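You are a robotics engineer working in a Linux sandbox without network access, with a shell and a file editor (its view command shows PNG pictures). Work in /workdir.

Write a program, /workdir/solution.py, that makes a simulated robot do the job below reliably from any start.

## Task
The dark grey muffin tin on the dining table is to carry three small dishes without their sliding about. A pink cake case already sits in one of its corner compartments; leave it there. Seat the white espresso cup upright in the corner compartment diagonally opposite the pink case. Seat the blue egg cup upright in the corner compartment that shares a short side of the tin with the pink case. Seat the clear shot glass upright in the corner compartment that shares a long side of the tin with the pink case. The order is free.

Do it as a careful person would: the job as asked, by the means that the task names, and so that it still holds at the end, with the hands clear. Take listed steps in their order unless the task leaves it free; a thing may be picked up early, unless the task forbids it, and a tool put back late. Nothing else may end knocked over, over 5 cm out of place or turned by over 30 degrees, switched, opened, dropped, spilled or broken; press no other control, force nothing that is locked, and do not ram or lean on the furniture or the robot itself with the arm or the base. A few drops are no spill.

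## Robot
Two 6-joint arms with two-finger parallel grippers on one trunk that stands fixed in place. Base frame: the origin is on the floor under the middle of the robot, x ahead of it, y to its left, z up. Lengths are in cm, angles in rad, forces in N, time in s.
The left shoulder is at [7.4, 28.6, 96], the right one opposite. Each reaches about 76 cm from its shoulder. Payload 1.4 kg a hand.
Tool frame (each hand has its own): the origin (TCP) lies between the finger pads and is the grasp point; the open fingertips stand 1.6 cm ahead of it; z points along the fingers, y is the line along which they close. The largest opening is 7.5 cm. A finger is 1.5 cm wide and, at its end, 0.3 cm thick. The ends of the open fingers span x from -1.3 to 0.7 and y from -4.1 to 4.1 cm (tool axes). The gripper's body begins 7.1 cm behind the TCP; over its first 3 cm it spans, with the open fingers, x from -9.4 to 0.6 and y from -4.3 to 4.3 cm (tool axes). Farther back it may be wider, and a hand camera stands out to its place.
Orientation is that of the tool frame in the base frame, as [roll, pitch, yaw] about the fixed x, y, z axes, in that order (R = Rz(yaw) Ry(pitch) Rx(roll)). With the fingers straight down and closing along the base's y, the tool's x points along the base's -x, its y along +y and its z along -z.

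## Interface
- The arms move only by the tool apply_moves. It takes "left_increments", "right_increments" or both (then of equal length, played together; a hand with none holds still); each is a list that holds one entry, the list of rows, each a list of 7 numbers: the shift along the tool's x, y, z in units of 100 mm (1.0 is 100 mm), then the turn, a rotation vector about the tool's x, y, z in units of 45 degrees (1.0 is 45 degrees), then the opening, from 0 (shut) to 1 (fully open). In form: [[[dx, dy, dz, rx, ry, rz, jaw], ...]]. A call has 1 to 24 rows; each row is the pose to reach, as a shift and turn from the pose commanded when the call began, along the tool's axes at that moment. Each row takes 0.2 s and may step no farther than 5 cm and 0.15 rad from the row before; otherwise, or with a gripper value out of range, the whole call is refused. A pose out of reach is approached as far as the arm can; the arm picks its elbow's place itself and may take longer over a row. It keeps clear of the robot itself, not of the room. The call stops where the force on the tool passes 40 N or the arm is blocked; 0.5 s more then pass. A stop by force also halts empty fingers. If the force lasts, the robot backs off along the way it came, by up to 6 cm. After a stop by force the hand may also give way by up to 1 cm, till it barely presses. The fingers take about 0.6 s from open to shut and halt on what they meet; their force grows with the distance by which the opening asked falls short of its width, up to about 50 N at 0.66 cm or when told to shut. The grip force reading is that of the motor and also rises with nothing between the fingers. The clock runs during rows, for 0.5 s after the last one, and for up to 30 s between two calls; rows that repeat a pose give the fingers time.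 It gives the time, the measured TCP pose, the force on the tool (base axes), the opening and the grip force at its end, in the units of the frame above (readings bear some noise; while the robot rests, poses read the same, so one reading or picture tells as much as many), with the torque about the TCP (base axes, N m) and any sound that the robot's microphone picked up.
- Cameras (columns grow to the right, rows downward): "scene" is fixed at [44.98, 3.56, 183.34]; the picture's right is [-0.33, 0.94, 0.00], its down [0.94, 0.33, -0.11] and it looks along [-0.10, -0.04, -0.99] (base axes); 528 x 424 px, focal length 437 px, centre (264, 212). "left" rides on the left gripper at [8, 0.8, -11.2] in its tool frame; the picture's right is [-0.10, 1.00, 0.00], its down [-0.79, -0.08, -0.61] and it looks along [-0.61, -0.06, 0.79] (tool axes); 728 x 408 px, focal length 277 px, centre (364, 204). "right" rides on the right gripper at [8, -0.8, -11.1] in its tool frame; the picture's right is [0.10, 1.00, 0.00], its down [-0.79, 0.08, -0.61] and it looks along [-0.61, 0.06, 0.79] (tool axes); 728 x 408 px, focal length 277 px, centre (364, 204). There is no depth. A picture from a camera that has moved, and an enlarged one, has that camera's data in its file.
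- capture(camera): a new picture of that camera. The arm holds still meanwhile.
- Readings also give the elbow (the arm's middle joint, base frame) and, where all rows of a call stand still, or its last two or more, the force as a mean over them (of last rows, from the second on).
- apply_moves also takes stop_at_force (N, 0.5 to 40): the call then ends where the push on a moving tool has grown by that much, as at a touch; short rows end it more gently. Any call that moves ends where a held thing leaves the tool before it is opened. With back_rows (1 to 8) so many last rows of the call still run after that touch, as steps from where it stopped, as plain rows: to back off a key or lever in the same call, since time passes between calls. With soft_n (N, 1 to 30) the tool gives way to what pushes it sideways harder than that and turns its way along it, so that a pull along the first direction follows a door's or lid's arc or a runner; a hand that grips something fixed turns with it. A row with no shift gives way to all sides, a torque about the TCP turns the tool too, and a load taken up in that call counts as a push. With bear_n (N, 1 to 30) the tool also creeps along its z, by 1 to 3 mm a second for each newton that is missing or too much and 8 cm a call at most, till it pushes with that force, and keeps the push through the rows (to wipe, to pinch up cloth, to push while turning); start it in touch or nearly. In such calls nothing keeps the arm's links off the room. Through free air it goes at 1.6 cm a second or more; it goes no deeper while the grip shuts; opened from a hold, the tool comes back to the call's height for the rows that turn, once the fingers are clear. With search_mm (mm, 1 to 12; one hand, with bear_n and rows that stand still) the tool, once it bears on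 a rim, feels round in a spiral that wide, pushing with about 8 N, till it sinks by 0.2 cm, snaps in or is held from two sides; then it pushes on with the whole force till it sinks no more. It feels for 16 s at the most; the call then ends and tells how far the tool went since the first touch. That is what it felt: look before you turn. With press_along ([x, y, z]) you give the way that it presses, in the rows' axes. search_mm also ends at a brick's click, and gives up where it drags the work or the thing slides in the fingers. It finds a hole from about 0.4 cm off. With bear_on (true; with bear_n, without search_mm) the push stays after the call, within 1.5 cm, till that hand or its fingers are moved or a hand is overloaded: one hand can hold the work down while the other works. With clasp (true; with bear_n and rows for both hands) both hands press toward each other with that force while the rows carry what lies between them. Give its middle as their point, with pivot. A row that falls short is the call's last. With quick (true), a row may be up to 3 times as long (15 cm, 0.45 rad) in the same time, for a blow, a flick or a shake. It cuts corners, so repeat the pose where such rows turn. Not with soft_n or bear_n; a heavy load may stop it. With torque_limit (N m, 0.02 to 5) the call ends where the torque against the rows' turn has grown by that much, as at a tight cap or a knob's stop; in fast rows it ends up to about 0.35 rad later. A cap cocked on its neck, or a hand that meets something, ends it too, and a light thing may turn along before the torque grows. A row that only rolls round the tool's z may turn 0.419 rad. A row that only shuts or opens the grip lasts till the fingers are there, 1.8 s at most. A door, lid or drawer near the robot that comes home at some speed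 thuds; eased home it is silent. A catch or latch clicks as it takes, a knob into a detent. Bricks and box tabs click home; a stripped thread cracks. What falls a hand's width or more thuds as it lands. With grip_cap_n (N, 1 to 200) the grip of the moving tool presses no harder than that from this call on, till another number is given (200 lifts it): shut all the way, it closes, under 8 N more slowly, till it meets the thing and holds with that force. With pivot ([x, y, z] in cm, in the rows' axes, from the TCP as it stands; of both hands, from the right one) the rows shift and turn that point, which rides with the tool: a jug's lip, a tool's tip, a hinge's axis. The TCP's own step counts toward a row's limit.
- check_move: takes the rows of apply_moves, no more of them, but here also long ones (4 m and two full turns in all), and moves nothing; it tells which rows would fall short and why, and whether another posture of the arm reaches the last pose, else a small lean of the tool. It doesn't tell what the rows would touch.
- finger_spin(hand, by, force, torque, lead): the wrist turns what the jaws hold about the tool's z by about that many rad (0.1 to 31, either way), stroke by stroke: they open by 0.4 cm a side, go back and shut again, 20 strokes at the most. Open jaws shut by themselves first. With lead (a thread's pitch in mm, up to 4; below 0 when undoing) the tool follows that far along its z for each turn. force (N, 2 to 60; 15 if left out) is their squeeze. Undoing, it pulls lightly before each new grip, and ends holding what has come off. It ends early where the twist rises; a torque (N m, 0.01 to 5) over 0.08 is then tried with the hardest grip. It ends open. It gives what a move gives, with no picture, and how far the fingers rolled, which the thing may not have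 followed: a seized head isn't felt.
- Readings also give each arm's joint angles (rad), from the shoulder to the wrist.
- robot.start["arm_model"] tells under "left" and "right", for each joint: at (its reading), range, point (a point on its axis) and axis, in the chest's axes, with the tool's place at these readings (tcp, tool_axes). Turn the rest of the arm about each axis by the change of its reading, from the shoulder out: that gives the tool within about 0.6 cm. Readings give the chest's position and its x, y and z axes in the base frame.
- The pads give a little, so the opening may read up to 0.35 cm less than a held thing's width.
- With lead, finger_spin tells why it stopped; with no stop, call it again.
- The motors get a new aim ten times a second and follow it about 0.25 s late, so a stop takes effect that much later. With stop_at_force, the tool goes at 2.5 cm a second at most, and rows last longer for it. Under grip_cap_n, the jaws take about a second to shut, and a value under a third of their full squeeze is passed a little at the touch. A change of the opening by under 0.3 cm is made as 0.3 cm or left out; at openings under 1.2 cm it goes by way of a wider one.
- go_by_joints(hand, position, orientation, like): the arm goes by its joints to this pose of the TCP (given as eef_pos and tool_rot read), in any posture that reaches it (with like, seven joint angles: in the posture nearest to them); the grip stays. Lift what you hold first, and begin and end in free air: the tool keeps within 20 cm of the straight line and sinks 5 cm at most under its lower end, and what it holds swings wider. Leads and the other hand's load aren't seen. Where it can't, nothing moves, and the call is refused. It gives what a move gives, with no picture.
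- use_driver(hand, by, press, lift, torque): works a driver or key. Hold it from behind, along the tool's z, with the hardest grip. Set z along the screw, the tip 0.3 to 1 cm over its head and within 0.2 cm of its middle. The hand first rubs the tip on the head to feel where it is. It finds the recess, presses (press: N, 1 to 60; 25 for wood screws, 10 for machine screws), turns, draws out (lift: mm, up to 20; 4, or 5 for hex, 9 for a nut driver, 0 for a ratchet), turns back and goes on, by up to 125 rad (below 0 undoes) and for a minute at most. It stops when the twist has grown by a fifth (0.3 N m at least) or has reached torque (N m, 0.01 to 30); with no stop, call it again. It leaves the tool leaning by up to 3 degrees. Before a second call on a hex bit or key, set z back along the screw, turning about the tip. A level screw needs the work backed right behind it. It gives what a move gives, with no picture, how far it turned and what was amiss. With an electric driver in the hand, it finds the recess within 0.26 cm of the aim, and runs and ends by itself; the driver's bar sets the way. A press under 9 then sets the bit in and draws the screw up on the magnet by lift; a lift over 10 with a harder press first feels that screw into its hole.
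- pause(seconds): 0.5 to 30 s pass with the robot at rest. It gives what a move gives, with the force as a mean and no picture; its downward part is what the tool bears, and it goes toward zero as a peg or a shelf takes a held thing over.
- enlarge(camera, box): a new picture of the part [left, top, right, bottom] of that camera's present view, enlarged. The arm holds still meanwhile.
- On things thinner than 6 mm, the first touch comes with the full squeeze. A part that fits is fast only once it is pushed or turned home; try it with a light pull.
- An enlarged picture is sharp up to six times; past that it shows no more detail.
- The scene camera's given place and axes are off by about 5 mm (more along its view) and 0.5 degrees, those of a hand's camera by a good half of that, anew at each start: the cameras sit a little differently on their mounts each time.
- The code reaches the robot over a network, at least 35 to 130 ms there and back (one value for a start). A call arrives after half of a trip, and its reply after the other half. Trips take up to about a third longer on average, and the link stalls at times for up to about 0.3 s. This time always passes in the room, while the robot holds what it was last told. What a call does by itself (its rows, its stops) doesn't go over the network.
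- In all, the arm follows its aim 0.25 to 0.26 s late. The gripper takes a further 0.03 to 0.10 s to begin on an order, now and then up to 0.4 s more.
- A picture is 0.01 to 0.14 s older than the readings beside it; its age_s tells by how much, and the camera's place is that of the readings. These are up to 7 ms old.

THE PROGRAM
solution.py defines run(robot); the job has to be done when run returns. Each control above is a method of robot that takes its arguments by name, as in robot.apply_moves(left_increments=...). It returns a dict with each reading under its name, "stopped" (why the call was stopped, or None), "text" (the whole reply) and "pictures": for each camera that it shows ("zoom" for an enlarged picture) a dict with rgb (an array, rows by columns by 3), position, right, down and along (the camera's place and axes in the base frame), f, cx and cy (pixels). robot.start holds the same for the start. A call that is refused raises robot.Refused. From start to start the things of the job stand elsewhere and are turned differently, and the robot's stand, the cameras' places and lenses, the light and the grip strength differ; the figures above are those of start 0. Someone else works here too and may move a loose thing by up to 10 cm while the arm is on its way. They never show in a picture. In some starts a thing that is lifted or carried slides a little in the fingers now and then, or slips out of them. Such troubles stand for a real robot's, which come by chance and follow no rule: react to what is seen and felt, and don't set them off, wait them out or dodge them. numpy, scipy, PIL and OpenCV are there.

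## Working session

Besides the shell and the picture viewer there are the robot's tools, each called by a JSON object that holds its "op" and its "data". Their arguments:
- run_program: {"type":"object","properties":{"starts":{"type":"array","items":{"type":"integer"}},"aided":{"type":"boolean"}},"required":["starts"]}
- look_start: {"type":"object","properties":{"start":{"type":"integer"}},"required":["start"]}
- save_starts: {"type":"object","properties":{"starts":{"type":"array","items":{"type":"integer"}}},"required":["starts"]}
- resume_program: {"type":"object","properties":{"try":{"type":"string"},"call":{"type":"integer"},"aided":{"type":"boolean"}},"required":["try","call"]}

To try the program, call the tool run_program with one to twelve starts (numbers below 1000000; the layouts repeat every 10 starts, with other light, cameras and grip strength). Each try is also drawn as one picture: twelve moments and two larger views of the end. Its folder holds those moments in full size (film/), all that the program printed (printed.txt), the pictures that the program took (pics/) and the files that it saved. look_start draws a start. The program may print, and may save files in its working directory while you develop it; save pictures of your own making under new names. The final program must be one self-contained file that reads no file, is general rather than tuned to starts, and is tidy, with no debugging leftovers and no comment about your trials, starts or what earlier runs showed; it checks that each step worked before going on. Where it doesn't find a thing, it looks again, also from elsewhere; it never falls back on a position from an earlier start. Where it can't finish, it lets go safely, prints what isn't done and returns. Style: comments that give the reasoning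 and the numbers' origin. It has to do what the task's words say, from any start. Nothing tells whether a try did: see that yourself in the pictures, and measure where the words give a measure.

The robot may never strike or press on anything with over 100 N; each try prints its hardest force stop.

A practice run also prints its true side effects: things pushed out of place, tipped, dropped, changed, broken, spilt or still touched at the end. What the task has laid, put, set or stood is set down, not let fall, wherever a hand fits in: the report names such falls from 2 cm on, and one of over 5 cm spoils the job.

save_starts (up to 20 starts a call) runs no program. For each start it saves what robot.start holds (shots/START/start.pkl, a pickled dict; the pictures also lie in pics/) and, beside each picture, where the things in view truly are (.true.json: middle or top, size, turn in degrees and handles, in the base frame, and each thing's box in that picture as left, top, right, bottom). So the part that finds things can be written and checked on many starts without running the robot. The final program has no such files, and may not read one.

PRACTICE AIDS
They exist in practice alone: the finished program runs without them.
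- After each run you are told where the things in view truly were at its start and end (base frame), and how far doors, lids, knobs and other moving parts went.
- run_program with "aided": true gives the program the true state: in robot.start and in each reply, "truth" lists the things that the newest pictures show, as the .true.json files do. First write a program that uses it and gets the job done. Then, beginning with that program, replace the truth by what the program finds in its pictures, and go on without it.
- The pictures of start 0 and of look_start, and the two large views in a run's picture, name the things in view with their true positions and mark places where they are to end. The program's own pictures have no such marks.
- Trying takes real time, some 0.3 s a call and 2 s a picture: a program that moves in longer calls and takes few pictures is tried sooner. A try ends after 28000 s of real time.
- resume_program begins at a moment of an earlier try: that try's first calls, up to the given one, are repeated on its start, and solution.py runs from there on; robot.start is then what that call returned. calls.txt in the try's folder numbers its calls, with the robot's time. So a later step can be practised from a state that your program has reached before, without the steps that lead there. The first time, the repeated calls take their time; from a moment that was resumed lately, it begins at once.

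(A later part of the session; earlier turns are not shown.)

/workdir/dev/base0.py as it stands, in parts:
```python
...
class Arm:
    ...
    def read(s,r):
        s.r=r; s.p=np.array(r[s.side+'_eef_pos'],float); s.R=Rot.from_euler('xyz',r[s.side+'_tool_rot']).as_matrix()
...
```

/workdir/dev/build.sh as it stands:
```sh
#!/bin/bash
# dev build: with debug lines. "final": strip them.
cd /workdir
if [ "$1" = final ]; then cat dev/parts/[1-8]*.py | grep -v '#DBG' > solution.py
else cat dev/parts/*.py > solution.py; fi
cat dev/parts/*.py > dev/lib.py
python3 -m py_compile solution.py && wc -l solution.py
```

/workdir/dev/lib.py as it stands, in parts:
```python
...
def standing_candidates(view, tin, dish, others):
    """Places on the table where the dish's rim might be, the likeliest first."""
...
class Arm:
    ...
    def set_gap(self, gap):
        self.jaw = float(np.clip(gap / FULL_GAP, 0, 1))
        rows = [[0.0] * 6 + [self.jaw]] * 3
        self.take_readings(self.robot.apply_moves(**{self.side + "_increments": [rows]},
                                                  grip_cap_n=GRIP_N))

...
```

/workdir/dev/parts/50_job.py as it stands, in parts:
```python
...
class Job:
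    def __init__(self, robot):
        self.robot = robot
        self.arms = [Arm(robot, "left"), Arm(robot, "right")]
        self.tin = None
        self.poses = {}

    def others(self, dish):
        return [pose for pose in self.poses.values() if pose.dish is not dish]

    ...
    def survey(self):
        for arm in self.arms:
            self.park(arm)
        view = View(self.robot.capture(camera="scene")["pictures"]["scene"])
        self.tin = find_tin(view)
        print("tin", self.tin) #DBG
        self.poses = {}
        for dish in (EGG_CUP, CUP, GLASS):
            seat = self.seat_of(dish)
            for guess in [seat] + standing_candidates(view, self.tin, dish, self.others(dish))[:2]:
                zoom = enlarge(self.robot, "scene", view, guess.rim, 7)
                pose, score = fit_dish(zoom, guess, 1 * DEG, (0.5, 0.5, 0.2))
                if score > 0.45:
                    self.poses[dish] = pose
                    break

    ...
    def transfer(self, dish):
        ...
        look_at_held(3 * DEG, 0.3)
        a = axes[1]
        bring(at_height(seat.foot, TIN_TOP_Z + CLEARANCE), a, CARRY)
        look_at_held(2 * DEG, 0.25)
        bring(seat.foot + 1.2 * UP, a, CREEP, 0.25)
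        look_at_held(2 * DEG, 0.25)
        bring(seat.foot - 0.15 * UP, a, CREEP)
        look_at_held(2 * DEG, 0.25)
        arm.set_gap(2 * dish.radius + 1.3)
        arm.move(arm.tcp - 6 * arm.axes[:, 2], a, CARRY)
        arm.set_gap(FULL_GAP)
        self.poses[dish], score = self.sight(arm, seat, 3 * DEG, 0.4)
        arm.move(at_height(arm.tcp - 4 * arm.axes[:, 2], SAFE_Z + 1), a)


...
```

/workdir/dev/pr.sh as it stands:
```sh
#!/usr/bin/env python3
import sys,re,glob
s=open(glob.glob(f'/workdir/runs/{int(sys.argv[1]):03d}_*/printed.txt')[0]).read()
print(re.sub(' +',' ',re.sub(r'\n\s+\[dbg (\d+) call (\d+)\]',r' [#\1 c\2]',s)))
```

```bash
cd /workdir; dev/pr.sh 7; ls runs/007*/ ; cat runs/007*/calls.txt | head -80
```

```text
 TRUTH espresso cup [48.4, -28.3, 78.8] tilt 0
 TRUTH egg cup [51.1, 31.4, 78.4] tilt 0
 TRUTH shot glass [36.9, -27.0, 78.8] tilt 0
 TRUTH cake case [40.7, 7.0, 78.1] tilt 0
 TRUTH muffin tin [49.0, -5.0, 77.7] tilt 0
 move left [23.4 50.7 98. ] miss [-0.35 -0.34 -0.11] gap 7.49
tin Tin(centre=array([48.94980942, -4.91398142, 79.35 ]), axes=array([[-0.00392062, 0.99999231, 0. ],
 [-0.99999231, -0.00392062, 0. ]]))
 fit egg cup 0.46 n107 at [56.65 7.02 81.42] moved [-0.55 -0.1 0.17] axis [-1.6 0. ] [#0 c3]
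 fit espresso cup 0.53 n137 at [ 56.91 -16.73 82.01] moved [-0.39 0.16 0.06] axis [0.9 0.9] [#1 c4]
 fit shot glass 0.44 n143 at [ 40.9 -15.84 82.12] moved [0.2 1.1 0.17] axis [-1.2 0.3] [#2 c5]
 fit shot glass 0.72 n147 at [ 36.95 -26.96 81.36] moved [-0.15 -0.66 -0.14] axis [0.3 1.2] [#3 c6]
 move right [42.9 -8.4 93. ] miss [0.2 0.3 0.12] gap 7.49
 fingers 0.71 [-0.42 0.35 0.13]
 align right 0.85 n211 rot [-2.9 1. -1. ] shift [-0.03 -0.21 -0.16] [#4 c8]
espresso cup right lean 20.0
 move right [ 53.4 -17.7 90.3] miss [0.2 0.1 0.24] gap 7.49
 fingers 0.92 [-0.43 0.35 0.23]
 align right 0.84 n154 rot [ 0. -0.1 -0.3] shift [ 0.06 -0.02 -0.17] [#5 c10]
 fit espresso cup 0.42 n139 at [ 55.65 -17.32 81.58] moved [-1.26 -0.59 -0.43] axis [0.2 0.6] [#6 c10]
 fit espresso cup 0.38 n139 at [ 55.6 -17.32 81.59] moved [-0.05 0. 0.01] axis [0.1 0.1] [#7 c11]
TROUBLE dish not seen
 move right [ 23.3 -50.7 98. ] miss [-0.38 0.43 -0.08] gap 7.49
tin Tin(centre=array([48.94915829, -4.9142685 , 79.35 ]), axes=array([[-0.0039399 , 0.99999224, 0. ],
 [-0.99999224, -0.0039399 , 0. ]]))
 fit egg cup 0.42 n107 at [56.66 7.03 81.36] moved [-0.54 -0.08 0.11] axis [-1.5 -0.4] [#8 c14]
 fit egg cup 0.91 n149 at [50.91 31.46 81.29] moved [ 0.01 -0.14 0.49] axis [ 0.2 -0.3] [#9 c15]
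 fit espresso cup 0.62 n135 at [ 56.74 -16.62 81.97] moved [-0.55 0.26 0.02] axis [-1. 2.5] [#10 c16]
 fit shot glass 0.42 n143 at [ 41.02 -15.85 82.05] moved [0.33 1.1 0.1 ] axis [-0.6 -0.5] [#11 c17]
 fit shot glass 0.72 n147 at [ 36.97 -26.95 81.74] moved [-0.13 -0.35 0.24] axis [0.2 0. ] [#12 c18]
espresso cup right lean 20.0
 move right [ 53.3 -17.6 90.3] miss [0.32 0.03 0.18] gap 7.49
 align right 0.84 n168 rot [-0.1 -0. 0.3] shift [-0.11 0.29 0.03] [#13 c20]
 fit espresso cup 0.41 n139 at [ 55.74 -17.3 81.4 ] moved [-1. -0.68 -0.57] axis [-1.1 1.9] [#14 c20]
 fit espresso cup 0.36 n139 at [ 55.73 -17.31 81.36] moved [-0.01 -0.02 -0.05] axis [-0.8 1.2] [#15 c21]
TROUBLE dish not seen
 move right [ 23.3 -50.7 98. ] miss [-0.32 0.4 -0.11] gap 7.49
tin Tin(centre=array([48.95010042, -4.91683275, 79.35 ]), axes=array([[-0.00407744, 0.99999169, 0. ],
 [-0.99999169, -0.00407744, 0. ]]))
 fit egg cup 0.39 n111 at [56.82 6.95 81.28] moved [-0.38 -0.17 0.03] axis [-0.4 0.1] [#16 c24]
 fit egg cup 0.90 n149 at [50.91 31.47 81.29] moved [ 0.01 -0.13 0.49] axis [ 0.2 -0.3] [#17 c25]
 fit espresso cup 0.54 n136 at [ 56.74 -16.65 81.87] moved [-0.56 0.23 -0.08] axis [-1.3 1.6] [#18 c26]
 fit shot glass 0.46 n143 at [ 41.02 -15.86 81.85] moved [ 0.32 1.09 -0.1 ] axis [ 0.7 -0.4] [#19 c27]
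shot glass right lean 14.999999999999998
 move right [ 38.5 -16.9 90.1] miss [ 0.33 -0.03 0.08] gap 7.49
 align right 0.86 n182 rot [0. 0.2 0. ] shift [ 0.11 -0.2 -0.02] [#20 c29]
 fit shot glass 0.40 n147 at [ 38.41 -17.93 82.2 ] moved [-2.61 -2.07 0.34] axis [ 0.7 -0.5] [#21 c29]
 fit shot glass 0.27 n147 at [ 38.41 -17.84 82.13] moved [-0.01 0.09 -0.07] axis [ 0.8 -0.4] [#22 c30]
TROUBLE dish not seen
 move right [ 23.3 -50.7 98. ] miss [-0.31 0.46 -0.1 ] gap 7.49
tin Tin(centre=array([48.95046008, -4.91425653, 79.35 ]), axes=array([[-0.00385526, 0.99999257, 0. ],
 [-0.99999257, -0.00385526, 0. ]]))
 fit egg cup 0.40 n110 at [56.65 7.01 81.28] moved [-0.55 -0.11 0.03] axis [-0.8 0.1] [#23 c33]
 fit egg cup 0.91 n149 at [50.91 31.47 81.28] moved [ 0.01 -0.13 0.48] axis [ 0.2 -0.3] [#24 c34]
 fit espresso cup 0.50 n136 at [ 56.79 -16.76 81.81] moved [-0.51 0.12 -0.14] axis [0.4 1.6] [#25 c35]
 fit shot glass 0.48 n144 at [ 40.89 -15.84 82.14] moved [0.19 1.1 0.19] axis [-1.1 0.1] [#26 c36]
shot glass right lean 14.999999999999998
 move right [ 38.4 -16.9 90.4] miss [ 0.27 -0.06 -0.04] gap 7.49
 align right 0.84 n180 rot [ 0. 0.1 -0. ] shift [ 0.04 -0.03 -0.05] [#27 c38]
 fit shot glass 0.33 n147 at [ 38.66 -17.79 81.13] moved [-2.23 -1.95 -1.02] axis [-1.1 -0. ] [#28 c38]
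 fit shot glass 0.26 n148 at [ 38.71 -17.85 81.47] moved [ 0.06 -0.06 0.34] axis [-1.1 0. ] [#29 c39]
TROUBLE dish not seen
 move right [ 23.3 -50.7 98. ] miss [-0.2 0.34 -0.11] gap 7.49
tin Tin(centre=array([48.94839482, -4.91313973, 79.35 ]), axes=array([[-0.00387278, 0.9999925 , 0. ],
 [-0.9999925 , -0.00387278, 0. ]]))
 fit egg cup 0.41 n108 at [56.67 7.06 81.33] moved [-0.53 -0.06 0.08] axis [-1.5 0.3] [#30 c42]
 fit egg cup 0.91 n149 at [50.91 31.46 81.29] moved [ 0.01 -0.14 0.49] axis [ 0.2 -0.3] [#31 c43]
 fit espresso cup 0.54 n136 at [ 56.83 -16.65 81.96] moved [-0.47 0.23 0.01] axis [-0.3 2.2] [#32 c44]
 fit shot glass 0.41 n144 at [ 41.04 -15.86 81.94] moved [ 0.34 1.09 -0.01] axis [ 0.3 -0.3] [#33 c45]
 fit shot glass 0.72 n147 at [ 36.97 -26.95 81.38] moved [-0.13 -0.35 -0.12] axis [0.5 1.2] [#34 c46]
 move left [43.5 -0.5 93. ] miss [0.16 0.1 0.07] gap 7.49
 fingers 0.71 [-0.41 -0.09 0.07]
 align left 0.85 n256 rot [0.8 3.8 2.7] shift [-0.04 0.78 -0.38] [#35 c48]
egg cup left lean 27.5
 move left [46. 31.3 89.1] miss [-0.08 -0.07 -0.01] gap 7.49
 fingers 0.92 [-0.41 -0.09 0.09]
 align left 0.81 n84 rot [0. 0.1 0.3] shift [ 0.23 -0.82 -0.2 ] [#36 c50]
 fit egg cup 0.75 n165 at [51.05 31.35 80.62] moved [ 0.14 -0.12 -0.67] axis [ 0.4 -0. ] [#37 c50]
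 fit egg cup 0.86 n164 at [50.96 31.35 80.72] moved [-0.1 0.01 0.1 ] axis [0.2 0.1] [#38 c51]
 move left [48.6 31.3 83.7] miss [ 0.04 -0.02 0.07] gap 7.49
 align left 0.48 n64 rot [0.6 0.3 1.6] shift [1.03 0.31 0.06] [#39 c53]
 fit egg cup 0.74 n174 at [51.07 31.28 80.66] moved [ 0.11 -0.08 -0.06] axis [ 0.5 -0. ] [#40 c53]
 fit egg cup 0.82 n175 at [51. 31.28 80.72] moved [-0.07 0. 0.06] axis [ 0.3 -0. ] [#41 c54]
 move left [50.3 31.3 80.6] miss [ 0.01 -0.14 -0.06] gap 7.49
 fit egg cup 0.70 n178 at [51.07 31.27 80.69] moved [ 0.08 -0.01 -0.03] axis [0.5 0.1] [#42 c56]
 fit egg cup 0.86 n176 at [51.02 31.27 80.73] moved [-0.05 -0. 0.03] axis [0.3 0.1] [#43 c57]
 grip error [ 0.01 -0.13 0.03]
 TRUTH egg cup [51.1, 31.2, 78.4] tilt 0
 gap 4.51
 TRUTH egg cup [50.7, 31.3, 82.7] tilt 1
 move left [50.4 31.2 85.4] miss [-0.33 0.03 -0.49] gap 4.51
 fit egg cup 0.80 n141 at [50.71 31.27 85.08] moved [-0.03 -0.01 0.01] axis [ 1.7 -0.4] [#44 c61]
 held [-0.58 -0.01 0.15] [-0.47 -0.006 -0.882] foot-seat [-6.63 24.18 3.83]
 TRUTH egg cup [57.0, 7.2, 83.0] tilt 6
 move left [56.7 7.3 85.4] miss [-0.29 0.17 -0.2 ] gap 4.44
 align left 0.89 n137 rot [-0.1 -0.1 -0.2] shift [0.03 0.3 0.09] [#45 c63]
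 fit egg cup 0.85 n136 at [56.77 7.07 85.42] moved [-0.18 0.09 0.16] axis [-2.8 -5.4] [#46 c64]
 held [-0.47 -0. -0.08] [-0.436 -0.105 -0.894] foot-seat [-0.19 0.4 4.19]
 TRUTH egg cup [56.8, 7.0, 79.7] tilt 7
 TRUTH cake case [40.6, 7.0, 78.1] tilt 0
 move left [56.5 6.9 82.1] miss [-0.37 0.18 -0.45] gap 4.44
 TRUTH egg cup [57.1, 6.9, 80.0] tilt 7
 TRUTH cake case [40.6, 7.0, 78.2] tilt 0
 move left [56.5 6.9 82.1] miss [-0.1 0.07 -0.11] gap 4.44
 align left 0.90 n117 rot [ 0. -0.1 0.1] shift [-0.05 0.03 0.01] [#47 c67]
 fit egg cup 0.79 n136 at [56.84 6.74 82.33] moved [ 0.01 -0. -0. ] axis [-3.4 -5.2] [#48 c68]
 held [-0.48 -0. -0.08] [-0.434 -0.106 -0.895] foot-seat [-0.08 0.06 1.11]
 TRUTH egg cup [57.3, 6.6, 79.2] tilt 7
 move left [56.5 6.9 80.8] miss [ 0.14 -0.12 0.36] gap 4.44
 align left 0.90 n107 rot [-0. 0.1 -0. ] shift [ 0.02 0.02 -0.06] [#49 c70]
 fit egg cup 0.71 n136 at [57. 6.55 81.55] moved [-0. 0. -0.] axis [-4.2 -4.7] [#50 c71]
 held [-0.47 -0. -0.08] [-0.434 -0.106 -0.895] foot-seat [ 0.15 -0.17 0.33]
 TRUTH egg cup [57.3, 6.8, 78.9] tilt 0
 move left [54.1 7.8 86.5] miss [ 0.13 -0.06 -0.19] gap 5.83
 align left 0.91 n155 rot [ 0.1 -0. 0. ] shift [-0.12 0.05 0.04] [#51 c75]
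 fit egg cup 0.70 n170 at [57.24 6.92 81.34] moved [ 0.03 -0.2 0.09] axis [-0.1 0.3] [#52 c75]
 fit egg cup 0.78 n168 at [57.26 6.91 81.32] moved [ 0.02 -0.01 -0.02] axis [-0.2 0.3] [#53 c76]
 move left [52.7 8.5 90. ] miss [ 0.22 -0.05 -0.02] gap 7.49
 move left [23.4 50.7 98. ] miss [-0.18 -0.13 0.25] gap 7.49
tin Tin(centre=array([48.93467754, -4.89739432, 79.35 ]), axes=array([[-0.00438391, 0.99999039, 0. ],
 [-0.99999039, -0.00438391, 0. ]]))
 fit egg cup 0.92 n107 at [57.21 6.95 81.79] moved [ 0.03 -0.19 0.54] axis [-1.8 -0.5] [#54 c80]
 fit espresso cup 0.53 n136 at [ 56.83 -16.68 81.83] moved [-0.45 0.18 -0.12] axis [-0.2 1.4] [#55 c81]
 fit shot glass 0.44 n143 at [ 40.86 -15.85 81.96] moved [0.18 1.09 0.01] axis [-0.9 -0.1] [#56 c82]
 fit shot glass 0.71 n147 at [ 36.97 -26.94 81.37] moved [-0.13 -0.34 -0.13] axis [0.4 1.2] [#57 c83]

calls.txt
dbg
film
film.png
pics
printed.txt
solution.py
1 4.2 s apply_moves
2 4.2 s capture
3 5.2 s enlarge
4 5.7 s enlarge
5 6.2 s enlarge
6 6.4 s enlarge
7 10.7 s apply_moves
8 10.8 s capture
9 13.1 s apply_moves
10 13.2 s capture
11 13.7 s enlarge
12 17.9 s apply_moves
13 18.0 s capture
14 18.8 s enlarge
15 19.0 s enlarge
16 19.4 s enlarge
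17 19.8 s enlarge
18 20.0 s enlarge
19 24.3 s apply_moves
20 24.4 s capture
21 24.8 s enlarge
22 29.0 s apply_moves
23 29.1 s capture
24 29.9 s enlarge
25 30.1 s enlarge
26 30.5 s enlarge
27 30.9 s enlarge
28 34.5 s apply_moves
29 34.6 s capture
30 35.0 s enlarge
31 38.7 s apply_moves
32 38.7 s capture
33 39.5 s enlarge
34 39.6 s enlarge
35 40.0 s enlarge
36 40.5 s enlarge
37 44.3 s apply_moves
38 44.4 s capture
39 44.8 s enlarge
40 48.5 s apply_moves
41 48.5 s capture
42 49.3 s enlarge
43 49.4 s enlarge
44 49.8 s enlarge
45 50.2 s enlarge
46 50.4 s enlarge
47 55.3 s apply_moves
48 55.3 s capture
49 59.1 s apply_moves
50 59.1 s capture
51 59.6 s enlarge
52 62.7 s apply_moves
53 62.7 s capture
54 63.1 s enlarge
55 65.5 s apply_moves
56 65.5 s capture
57 65.7 s enlarge
58 68.7 s apply_moves
59 70.6 s apply_moves
60 70.7 s capture
61 70.7 s enlarge
62 75.8 s apply_moves
63 75.9 s capture
64 76.2 s enlarge
65 78.5 s apply_moves
66 79.8 s apply_moves
67 79.9 s capture
68 80.2 s enlarge
69 81.9 s apply_moves
70 81.9 s capture
71 82.2 s enlarge
72 83.8 s apply_moves
73 85.9 s apply_moves
74 87.3 s apply_moves
75 87.3 s capture
76 87.8 s enlarge
77 89.3 s apply_moves
78 93.8 s apply_moves
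79 93.9 s capture
80 94.6 s enlarge
```

View /workdir/start0/pics/000_scene.png

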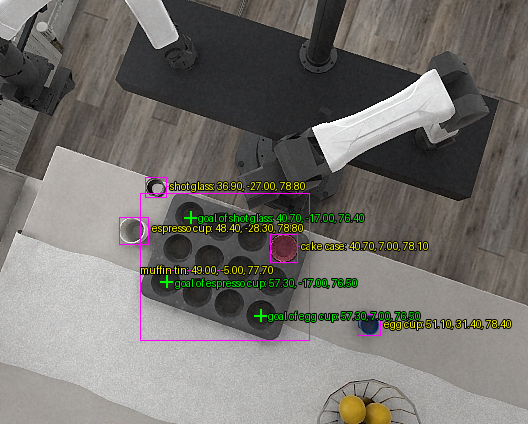

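```bash
cd /workdir; python3 - <<'E'
p='dev/parts/50_job.py'
s=open(p).read()
s=s.replace("""            for guess in [seat] + standing_candidates(view, self.tin, dish, self.others(dish))[:2]:
""","""            for guess in ([seat] if dish in self.placed else []) + standing_candidates(view, self.tin, dish, self.others(dish))[:2]:
""")
s=s.replace("        self.poses = {}\n\n    def others","        self.poses = {}\n        self.placed = set()\n\n    def others")
s=s.replace("        arm.set_gap(2 * dish.radius + 1.3)\n","        arm.set_gap(2 * dish.radius + 1.3)\n        self.placed.add(dish)\n")
open(p,'w').write(s)
E
dev/build.sh
```

```text
879 solution.py
```

{"op": "run_program", "data": {"starts": [0,3,4], "aided": true}}

```text
start 0: the program ran to its end; ended at 113 s after 95 calls; force stops 0; side effects: espresso cup tipped; picture: runs/008_start0/film.png
truly, at the start (base frame, cm): espresso cup middle [48.4, -28.3, 78.8], turned -71.0 degrees; muffin tin top [57.3, -17.0, 76.5], turned -90.0 degrees; egg cup middle [51.1, 31.4, 78.4], turned -68.0 degrees; muffin tin top [57.3, 7.0, 76.5], turned -90.0 degrees; shot glass middle [36.9, -27.0, 78.8], turned 161.0 degrees; muffin tin top [40.7, -17.0, 76.4], turned -90.0 degrees; cake case middle [40.7, 7.0, 78.1], turned -90.0 degrees; muffin tin middle [49.0, -5.0, 77.7], turned -90.0 degrees
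truly, at the end (base frame, cm): espresso cup middle [53.0, -26.4, 78.8], turned -62.0 degrees; muffin tin top [57.3, -17.0, 76.5], turned -90.0 degrees; egg cup middle [57.1, 6.9, 78.9], turned -92.0 degrees; muffin tin top [57.3, 7.0, 76.5], turned -90.0 degrees; shot glass middle [40.4, -17.0, 79.2], turned 174.0 degrees; muffin tin top [40.7, -17.0, 76.4], turned -90.0 degrees
 miss [-0.38 -0.17 -0.34] gap 4.46
   align left 0.90 n167 rot [-0.  -0.2 -0.3] shift [0.03 0.29 0.13]
      [dbg 46 call 76]
   fit egg cup 0.85 n136 at [56.71  6.73 85.04] moved [-0.13  0.06 -0.07] axis [-0.8  1.9]
      [dbg 47 call 77]
   held [-0.42  0.    0.26] [-0.422  0.017 -0.907] foot-seat [-0.43 -0.56  3.79]
      TRUTH egg cup [56.9, 6.8, 80.0] tilt 3
   move left [56.6  7.5 82.5] miss [-0.18 -0.05 -0.08] gap 4.46
   align left 0.91 n159 rot [-0.1 -0.1  0.3] shift [ 0.06  0.3  -0.01]
      [dbg 48 call 79]
   fit egg cup 0.80 n138 at [56.8   6.92 82.4 ] moved [ 0.02 -0.02 -0.02] axis [-1.8  1.8]
      [dbg 49 call 80]
   held [-0.43 -0.    0.29] [-0.419  0.016 -0.908] foot-seat [-0.25 -0.36  1.15]
      TRUTH egg cup [57.2, 7.0, 79.0] tilt 2
   move left [56.6  7.5 81.1] miss [-0.01 -0.16  0.2 ] gap 4.46
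      TRUTH cake case [40.7, 7.0, 78.3] tilt 0
   align left 0.91 n148 rot [-0.   0.1  0. ] shift [ 0.03  0.01 -0.08]
      [dbg 50 call 82]
   fit egg cup 0.73 n138 at [57.    7.12 81.39] moved [-0.  0.  0.] axis [-1.4  1.5]
      [dbg 51 call 83]
   held [-0.43 -0.    0.28] [-0.434  0.017 -0.901] foot-seat [-0.09 -0.14  0.15]
      TRUTH egg cup [57.2, 6.9, 78.9] tilt 0
      TRUTH espresso cup [53.0, -26.4, 78.8] tilt 86
      TRUTH egg cup [57.1, 6.9, 78.9] tilt 0
      TRUTH cake case [40.6, 7.0, 78.3] tilt 0
   move left [54.   8.4 86.7] miss [-0.   -0.01 -0.58] gap 5.88
   align left 0.91 n191 rot [ 0.1 -0.   0.1] shift [-0.15  0.05  0.09]
      [dbg 52 call 87]
   fit egg cup 0.71 n175 at [57.03  7.04 81.34] moved [-0.17 -0.09  0.09] axis [-0.1  0.1]
      [dbg 53 call 87]
   fit egg cup 0.76 n175 at [57.05  7.03 81.32] moved [ 0.02 -0.01 -0.02] axis [-0.   0.2]
      [dbg 54 call 88]
   move left [52.4  9.2 90. ] miss [ 0.04 -0.05 -0.44] gap 7.46
   move left [23.4 50.7 98. ] miss [-0.46 -0.15  0.18] gap 7.46
tin Tin(centre=array([48.93563798, -4.88170033, 79.35      ]), axes=array([[-0.00495235,  0.99998774,  0.        ],
       [-0.99998774, -0.00495235,  0.        ]]))
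   fit egg cup 0.92 n107 at [57.01  7.08 81.81] moved [-0.17 -0.08  0.56] axis [-1.7 -0.4]
      [dbg 55 call 92]
   fit espresso cup 0.32 n138 at [ 52.99 -25.58  81.5 ] moved [ 0.29  0.12 -0.  ] axis [-0.6  0.1]
      [dbg 56 call 93]
   fit espresso cup 0.33 n134 at [70.   33.6  81.53] moved [0.2  0.2  0.03] axis [-0.8 -1.2]
      [dbg 57 call 94]
   fit shot glass 0.74 n145 at [ 40.37 -16.92  82.28] moved [-0.32 -0.    0.33] axis [-0.4 -0.3]
      [dbg 58 call 95]

start 3: the program ran to its end; ended at 143 s after 119 calls; force stops 0; side effects: none; picture: runs/008_start3/film.png
truly, at the start (base frame, cm): espresso cup middle [50.4, -28.3, 78.8], turned 94.0 degrees; muffin tin top [57.3, -17.0, 76.5], turned -90.0 degrees; egg cup middle [43.2, 24.0, 78.4], turned -103.0 degrees; muffin tin top [57.3, 7.0, 76.5], turned -90.0 degrees; shot glass middle [36.9, -27.9, 78.8], turned -173.0 degrees; muffin tin top [40.7, -17.0, 76.4], turned -90.0 degrees; cake case middle [40.7, 7.0, 78.1], turned -90.0 degrees; muffin tin middle [49.0, -5.0, 77.7], turned -90.0 degrees
truly, at the end (base frame, cm): espresso cup middle [57.3, -17.0, 79.9], turned 105.0 degrees; muffin tin top [57.3, -17.0, 76.5], turned -90.0 degrees; egg cup middle [57.2, 6.8, 78.9], turned -119.0 degrees; muffin tin top [57.3, 7.0, 76.5], turned -90.0 degrees; shot glass middle [40.2, -17.1, 79.2], turned -159.0 degrees; muffin tin top [40.7, -17.0, 76.4], turned -90.0 degrees
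[ 1.1 -0.3]
      [dbg 64 call 98]
   held [-0.36 -0.01  0.4 ] [-0.47  -0.005 -0.883] foot-seat [-14.14  16.94   4.09]
      TRUTH egg cup [56.7, 7.2, 82.8] tilt 1
   move left [57.5  6.8 85.7] miss [-0.18  0.05 -0.02] gap 4.46
   align left 0.86 n146 rot [-0.2 -0.3 -0.3] shift [ 0.24 -0.14  0.38]
      [dbg 65 call 100]
   fit egg cup 0.85 n140 at [57.44  6.79 85.16] moved [-0.05  0.02  0.03] axis [ 1.1 -1.2]
      [dbg 66 call 101]
   held [-0.33 -0.01  0.35] [-0.471 -0.005 -0.882] foot-seat [-0.55  0.25  3.91]
      TRUTH egg cup [57.0, 7.0, 80.1] tilt 1
   move left [57.5  6.8 82.6] miss [-0.19  0.18 -0.08] gap 4.46
      TRUTH egg cup [57.3, 6.8, 79.9] tilt 1
   move left [57.5  6.8 82.6] miss [ 0.15 -0.09 -0.17] gap 4.46
   align left 0.87 n129 rot [-0.2  0.   0.3] shift [ 0.1   0.15 -0.07]
      [dbg 67 call 104]
   fit egg cup 0.85 n139 at [57.98  6.33 82.32] moved [ 0.01  0.   -0.  ] axis [ 0.5 -0.5]
      [dbg 68 call 105]
   held [-0.33 -0.    0.36] [-0.47  -0.005 -0.883] foot-seat [ 0.05 -0.26  1.07]
      TRUTH egg cup [57.2, 6.8, 79.0] tilt 1
   move left [57.5  6.8 81.3] miss [-0.08 -0.1   0.24] gap 4.46
   align left 0.86 n123 rot [ 0.  -0.   0.1] shift [-0.02  0.08 -0.  ]
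      [dbg 69 call 107]
   fit egg cup 0.71 n141 at [57.88  6.39 81.33] moved [ 0.01 -0.   -0.01] axis [ 0.1 -0.5]
      [dbg 70 call 108]
   held [-0.33 -0.    0.37] [-0.468 -0.006 -0.884] foot-seat [-0.02 -0.21  0.08]
      TRUTH egg cup [57.2, 6.8, 78.9] tilt 0
   move left [54.9  7.8 86.8] miss [ 0.09  0.14 -0.22] gap 5.87
   align left 0.88 n175 rot [0.2 0.1 0. ] shift [-0.09  0.12  0.02]
      [dbg 71 call 112]
   fit egg cup 0.71 n175 at [57.81  6.46 81.35] moved [-0.09 -0.19  0.1 ] axis [0.2 0.1]
      [dbg 72 call 112]
   fit egg cup 0.76 n175 at [57.82  6.45 81.33] moved [ 0.02 -0.01 -0.02] axis [0.1 0.1]
      [dbg 73 call 113]
   move left [53.2  8.6 90. ] miss [-0.07 -0.04 -0.26] gap 7.47
   move left [23.4 50.7 98. ] miss [-0.32 -0.38  0.03] gap 7.47
tin Tin(centre=array([49.52814833, -5.30665761, 79.35      ]), axes=array([[ 0.00440811,  0.99999028,  0.        ],
       [-0.99999028,  0.00440811,  0.        ]]))
   fit egg cup 0.92 n96 at [57.82  6.51 81.9 ] moved [-0.06 -0.14  0.65] axis [-0.6 -0.3]
      [dbg 74 call 117]
   fit espresso cup 0.93 n136 at [ 57.83 -17.22  82.97] moved [0.06 0.12 1.02] axis [0.4 1.5]
      [dbg 75 call 118]
   fit shot glass 0.79 n145 at [ 40.69 -17.36  82.25] moved [-0.49 -0.09  0.3 ] axis [0.1 0.3]
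      [dbg 76 call 119]

start 4: the program ran to its end; ended at 140 s after 106 calls; force stops 0; side effects: none; picture: runs/008_start4/film.png
truly, at the start (base frame, cm): espresso cup middle [46.0, -28.2, 78.8], turned 49.0 degrees; muffin tin top [52.3, -17.0, 76.5], turned -90.0 degrees; egg cup middle [48.7, 32.4, 78.4], turned 135.0 degrees; muffin tin top [52.3, 7.0, 76.5], turned -90.0 degrees; shot glass middle [32.9, -30.1, 78.8], turned -16.0 degrees; muffin tin top [35.7, -17.0, 76.4], turned -90.0 degrees; cake case middle [35.7, 7.0, 78.1], turned -90.0 degrees; muffin tin middle [44.0, -5.0, 77.7], turned -90.0 degrees; table runner middle [68.0, 22.8, 75.0], its own corners [[52.6, 120.8, 76.1], [52.8, -58.2, 58.0], [82.4, -58.3, 56.3], [82.5, 119.7, 76.1]], 96% lying open; lemon middle [65.5, 33.5, 79.8], turned -93.0 degrees
truly, at the end (base frame, cm): espresso cup middle [52.3, -16.9, 79.9], turned 63.0 degrees; muffin tin top [52.3, -16.9, 76.5], turned -90.0 degrees; egg cup middle [52.3, 6.9, 78.9], turned 105.0 degrees; muffin tin top [52.2, 7.1, 76.5], turned -90.0 degrees; shot glass middle [35.4, -17.0, 79.2], turned 9.0 degrees; muffin tin top [35.7, -17.0, 76.4], turned -90.0 degrees
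[-3.8  25.2   3.76]
      TRUTH egg cup [52.4, 7.4, 82.6] tilt 1
   move left [52.3  6.2 86. ] miss [-0.06 -0.14 -0.38] gap 4.47
   align left 0.90 n155 rot [-0.3 -0.  -0.2] shift [-0.32 -0.38  0.22]
      [dbg 53 call 86]
   fit egg cup 0.81 n130 at [52.46  6.44 84.94] moved [-0.02  0.01  0.02] axis [ 1.4 -0.1]
      [dbg 54 call 87]
   held [ 0.15 -0.    0.38] [-0.276  0.007 -0.961] foot-seat [0.15 0.25 3.69]
      TRUTH egg cup [52.1, 7.1, 79.7] tilt 1
   move left [52.3  6.2 82.9] miss [-0.09 -0.04 -0.39] gap 4.47
      TRUTH egg cup [51.9, 7.1, 79.7] tilt 1
   move left [52.3  6.2 82.9] miss [-0.19  0.04 -0.34] gap 4.47
      TRUTH egg cup [52.1, 7.0, 80.0] tilt 1
   move left [52.3  6.2 82.9] miss [0.04 0.09 0.01] gap 4.47
   align left 0.90 n137 rot [-0.1 -0.1  0.2] shift [0.18 0.19 0.06]
      [dbg 55 call 91]
   fit egg cup 0.84 n130 at [52.11  6.07 82.4 ] moved [-0.01 -0.    0.  ] axis [ 1.1 -0.1]
      [dbg 56 call 92]
   held [ 0.15 -0.    0.37] [-0.275  0.007 -0.961] foot-seat [-0.18 -0.11  1.15]
      TRUTH egg cup [52.3, 7.0, 79.0] tilt 0
   move left [52.3  6.2 81.5] miss [ 0.08 -0.12  0.16] gap 4.47
   align left 0.91 n127 rot [0.  0.1 0.1] shift [-0.04  0.02 -0.09]
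      [dbg 57 call 94]
   fit egg cup 0.78 n130 at [52.37  6.05 81.31] moved [ 0.01 -0.01 -0.01] axis [0.5 0.6]
      [dbg 58 call 95]
   held [ 0.14 -0.01  0.39] [-0.273  0.008 -0.962] foot-seat [ 0.13 -0.2   0.06]
      TRUTH egg cup [52.3, 6.9, 78.9] tilt 0
   move left [51.   6.7 87.6] miss [0.21 0.14 0.06] gap 5.88
   align left 0.88 n175 rot [ 0.1 -0.1  0. ] shift [-0.03 -0.03  0.1 ]
      [dbg 59 call 99]
   fit egg cup 0.90 n161 at [52.29  6.06 81.34] moved [ 0.09 -0.14  0.09] axis [-0.1  0.3]
      [dbg 60 call 99]
   fit egg cup 0.85 n161 at [52.29  6.05 81.32] moved [ 0.   -0.   -0.02] axis [-0.1  0.3]
      [dbg 61 call 100]
   move left [50.3  7.4 90. ] miss [ 0.47 -0.17  0.64] gap 7.47
   move left [23.4 50.7 98. ] miss [-0.2  -0.29 -0.05] gap 7.47
tin Tin(centre=array([43.85804348, -5.76838664, 79.35      ]), axes=array([[-0.00386724,  0.99999252,  0.        ],
       [-0.99999252, -0.00386724,  0.        ]]))
   fit egg cup 0.87 n148 at [52.15  6.13 81.65] moved [ 0.04 -0.13  0.4 ] axis [-0.9  0.3]
      [dbg 62 call 104]
   fit espresso cup 0.91 n140 at [ 52.22 -17.75  82.71] moved [ 0.01 -0.01  0.76] axis [-0.5 -0. ]
      [dbg 63 call 105]
   fit shot glass 0.62 n147 at [ 35.31 -17.74  82.2 ] moved [-0.29  0.07  0.25] axis [-0.7  0.5]
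      [dbg 64 call 106]
```

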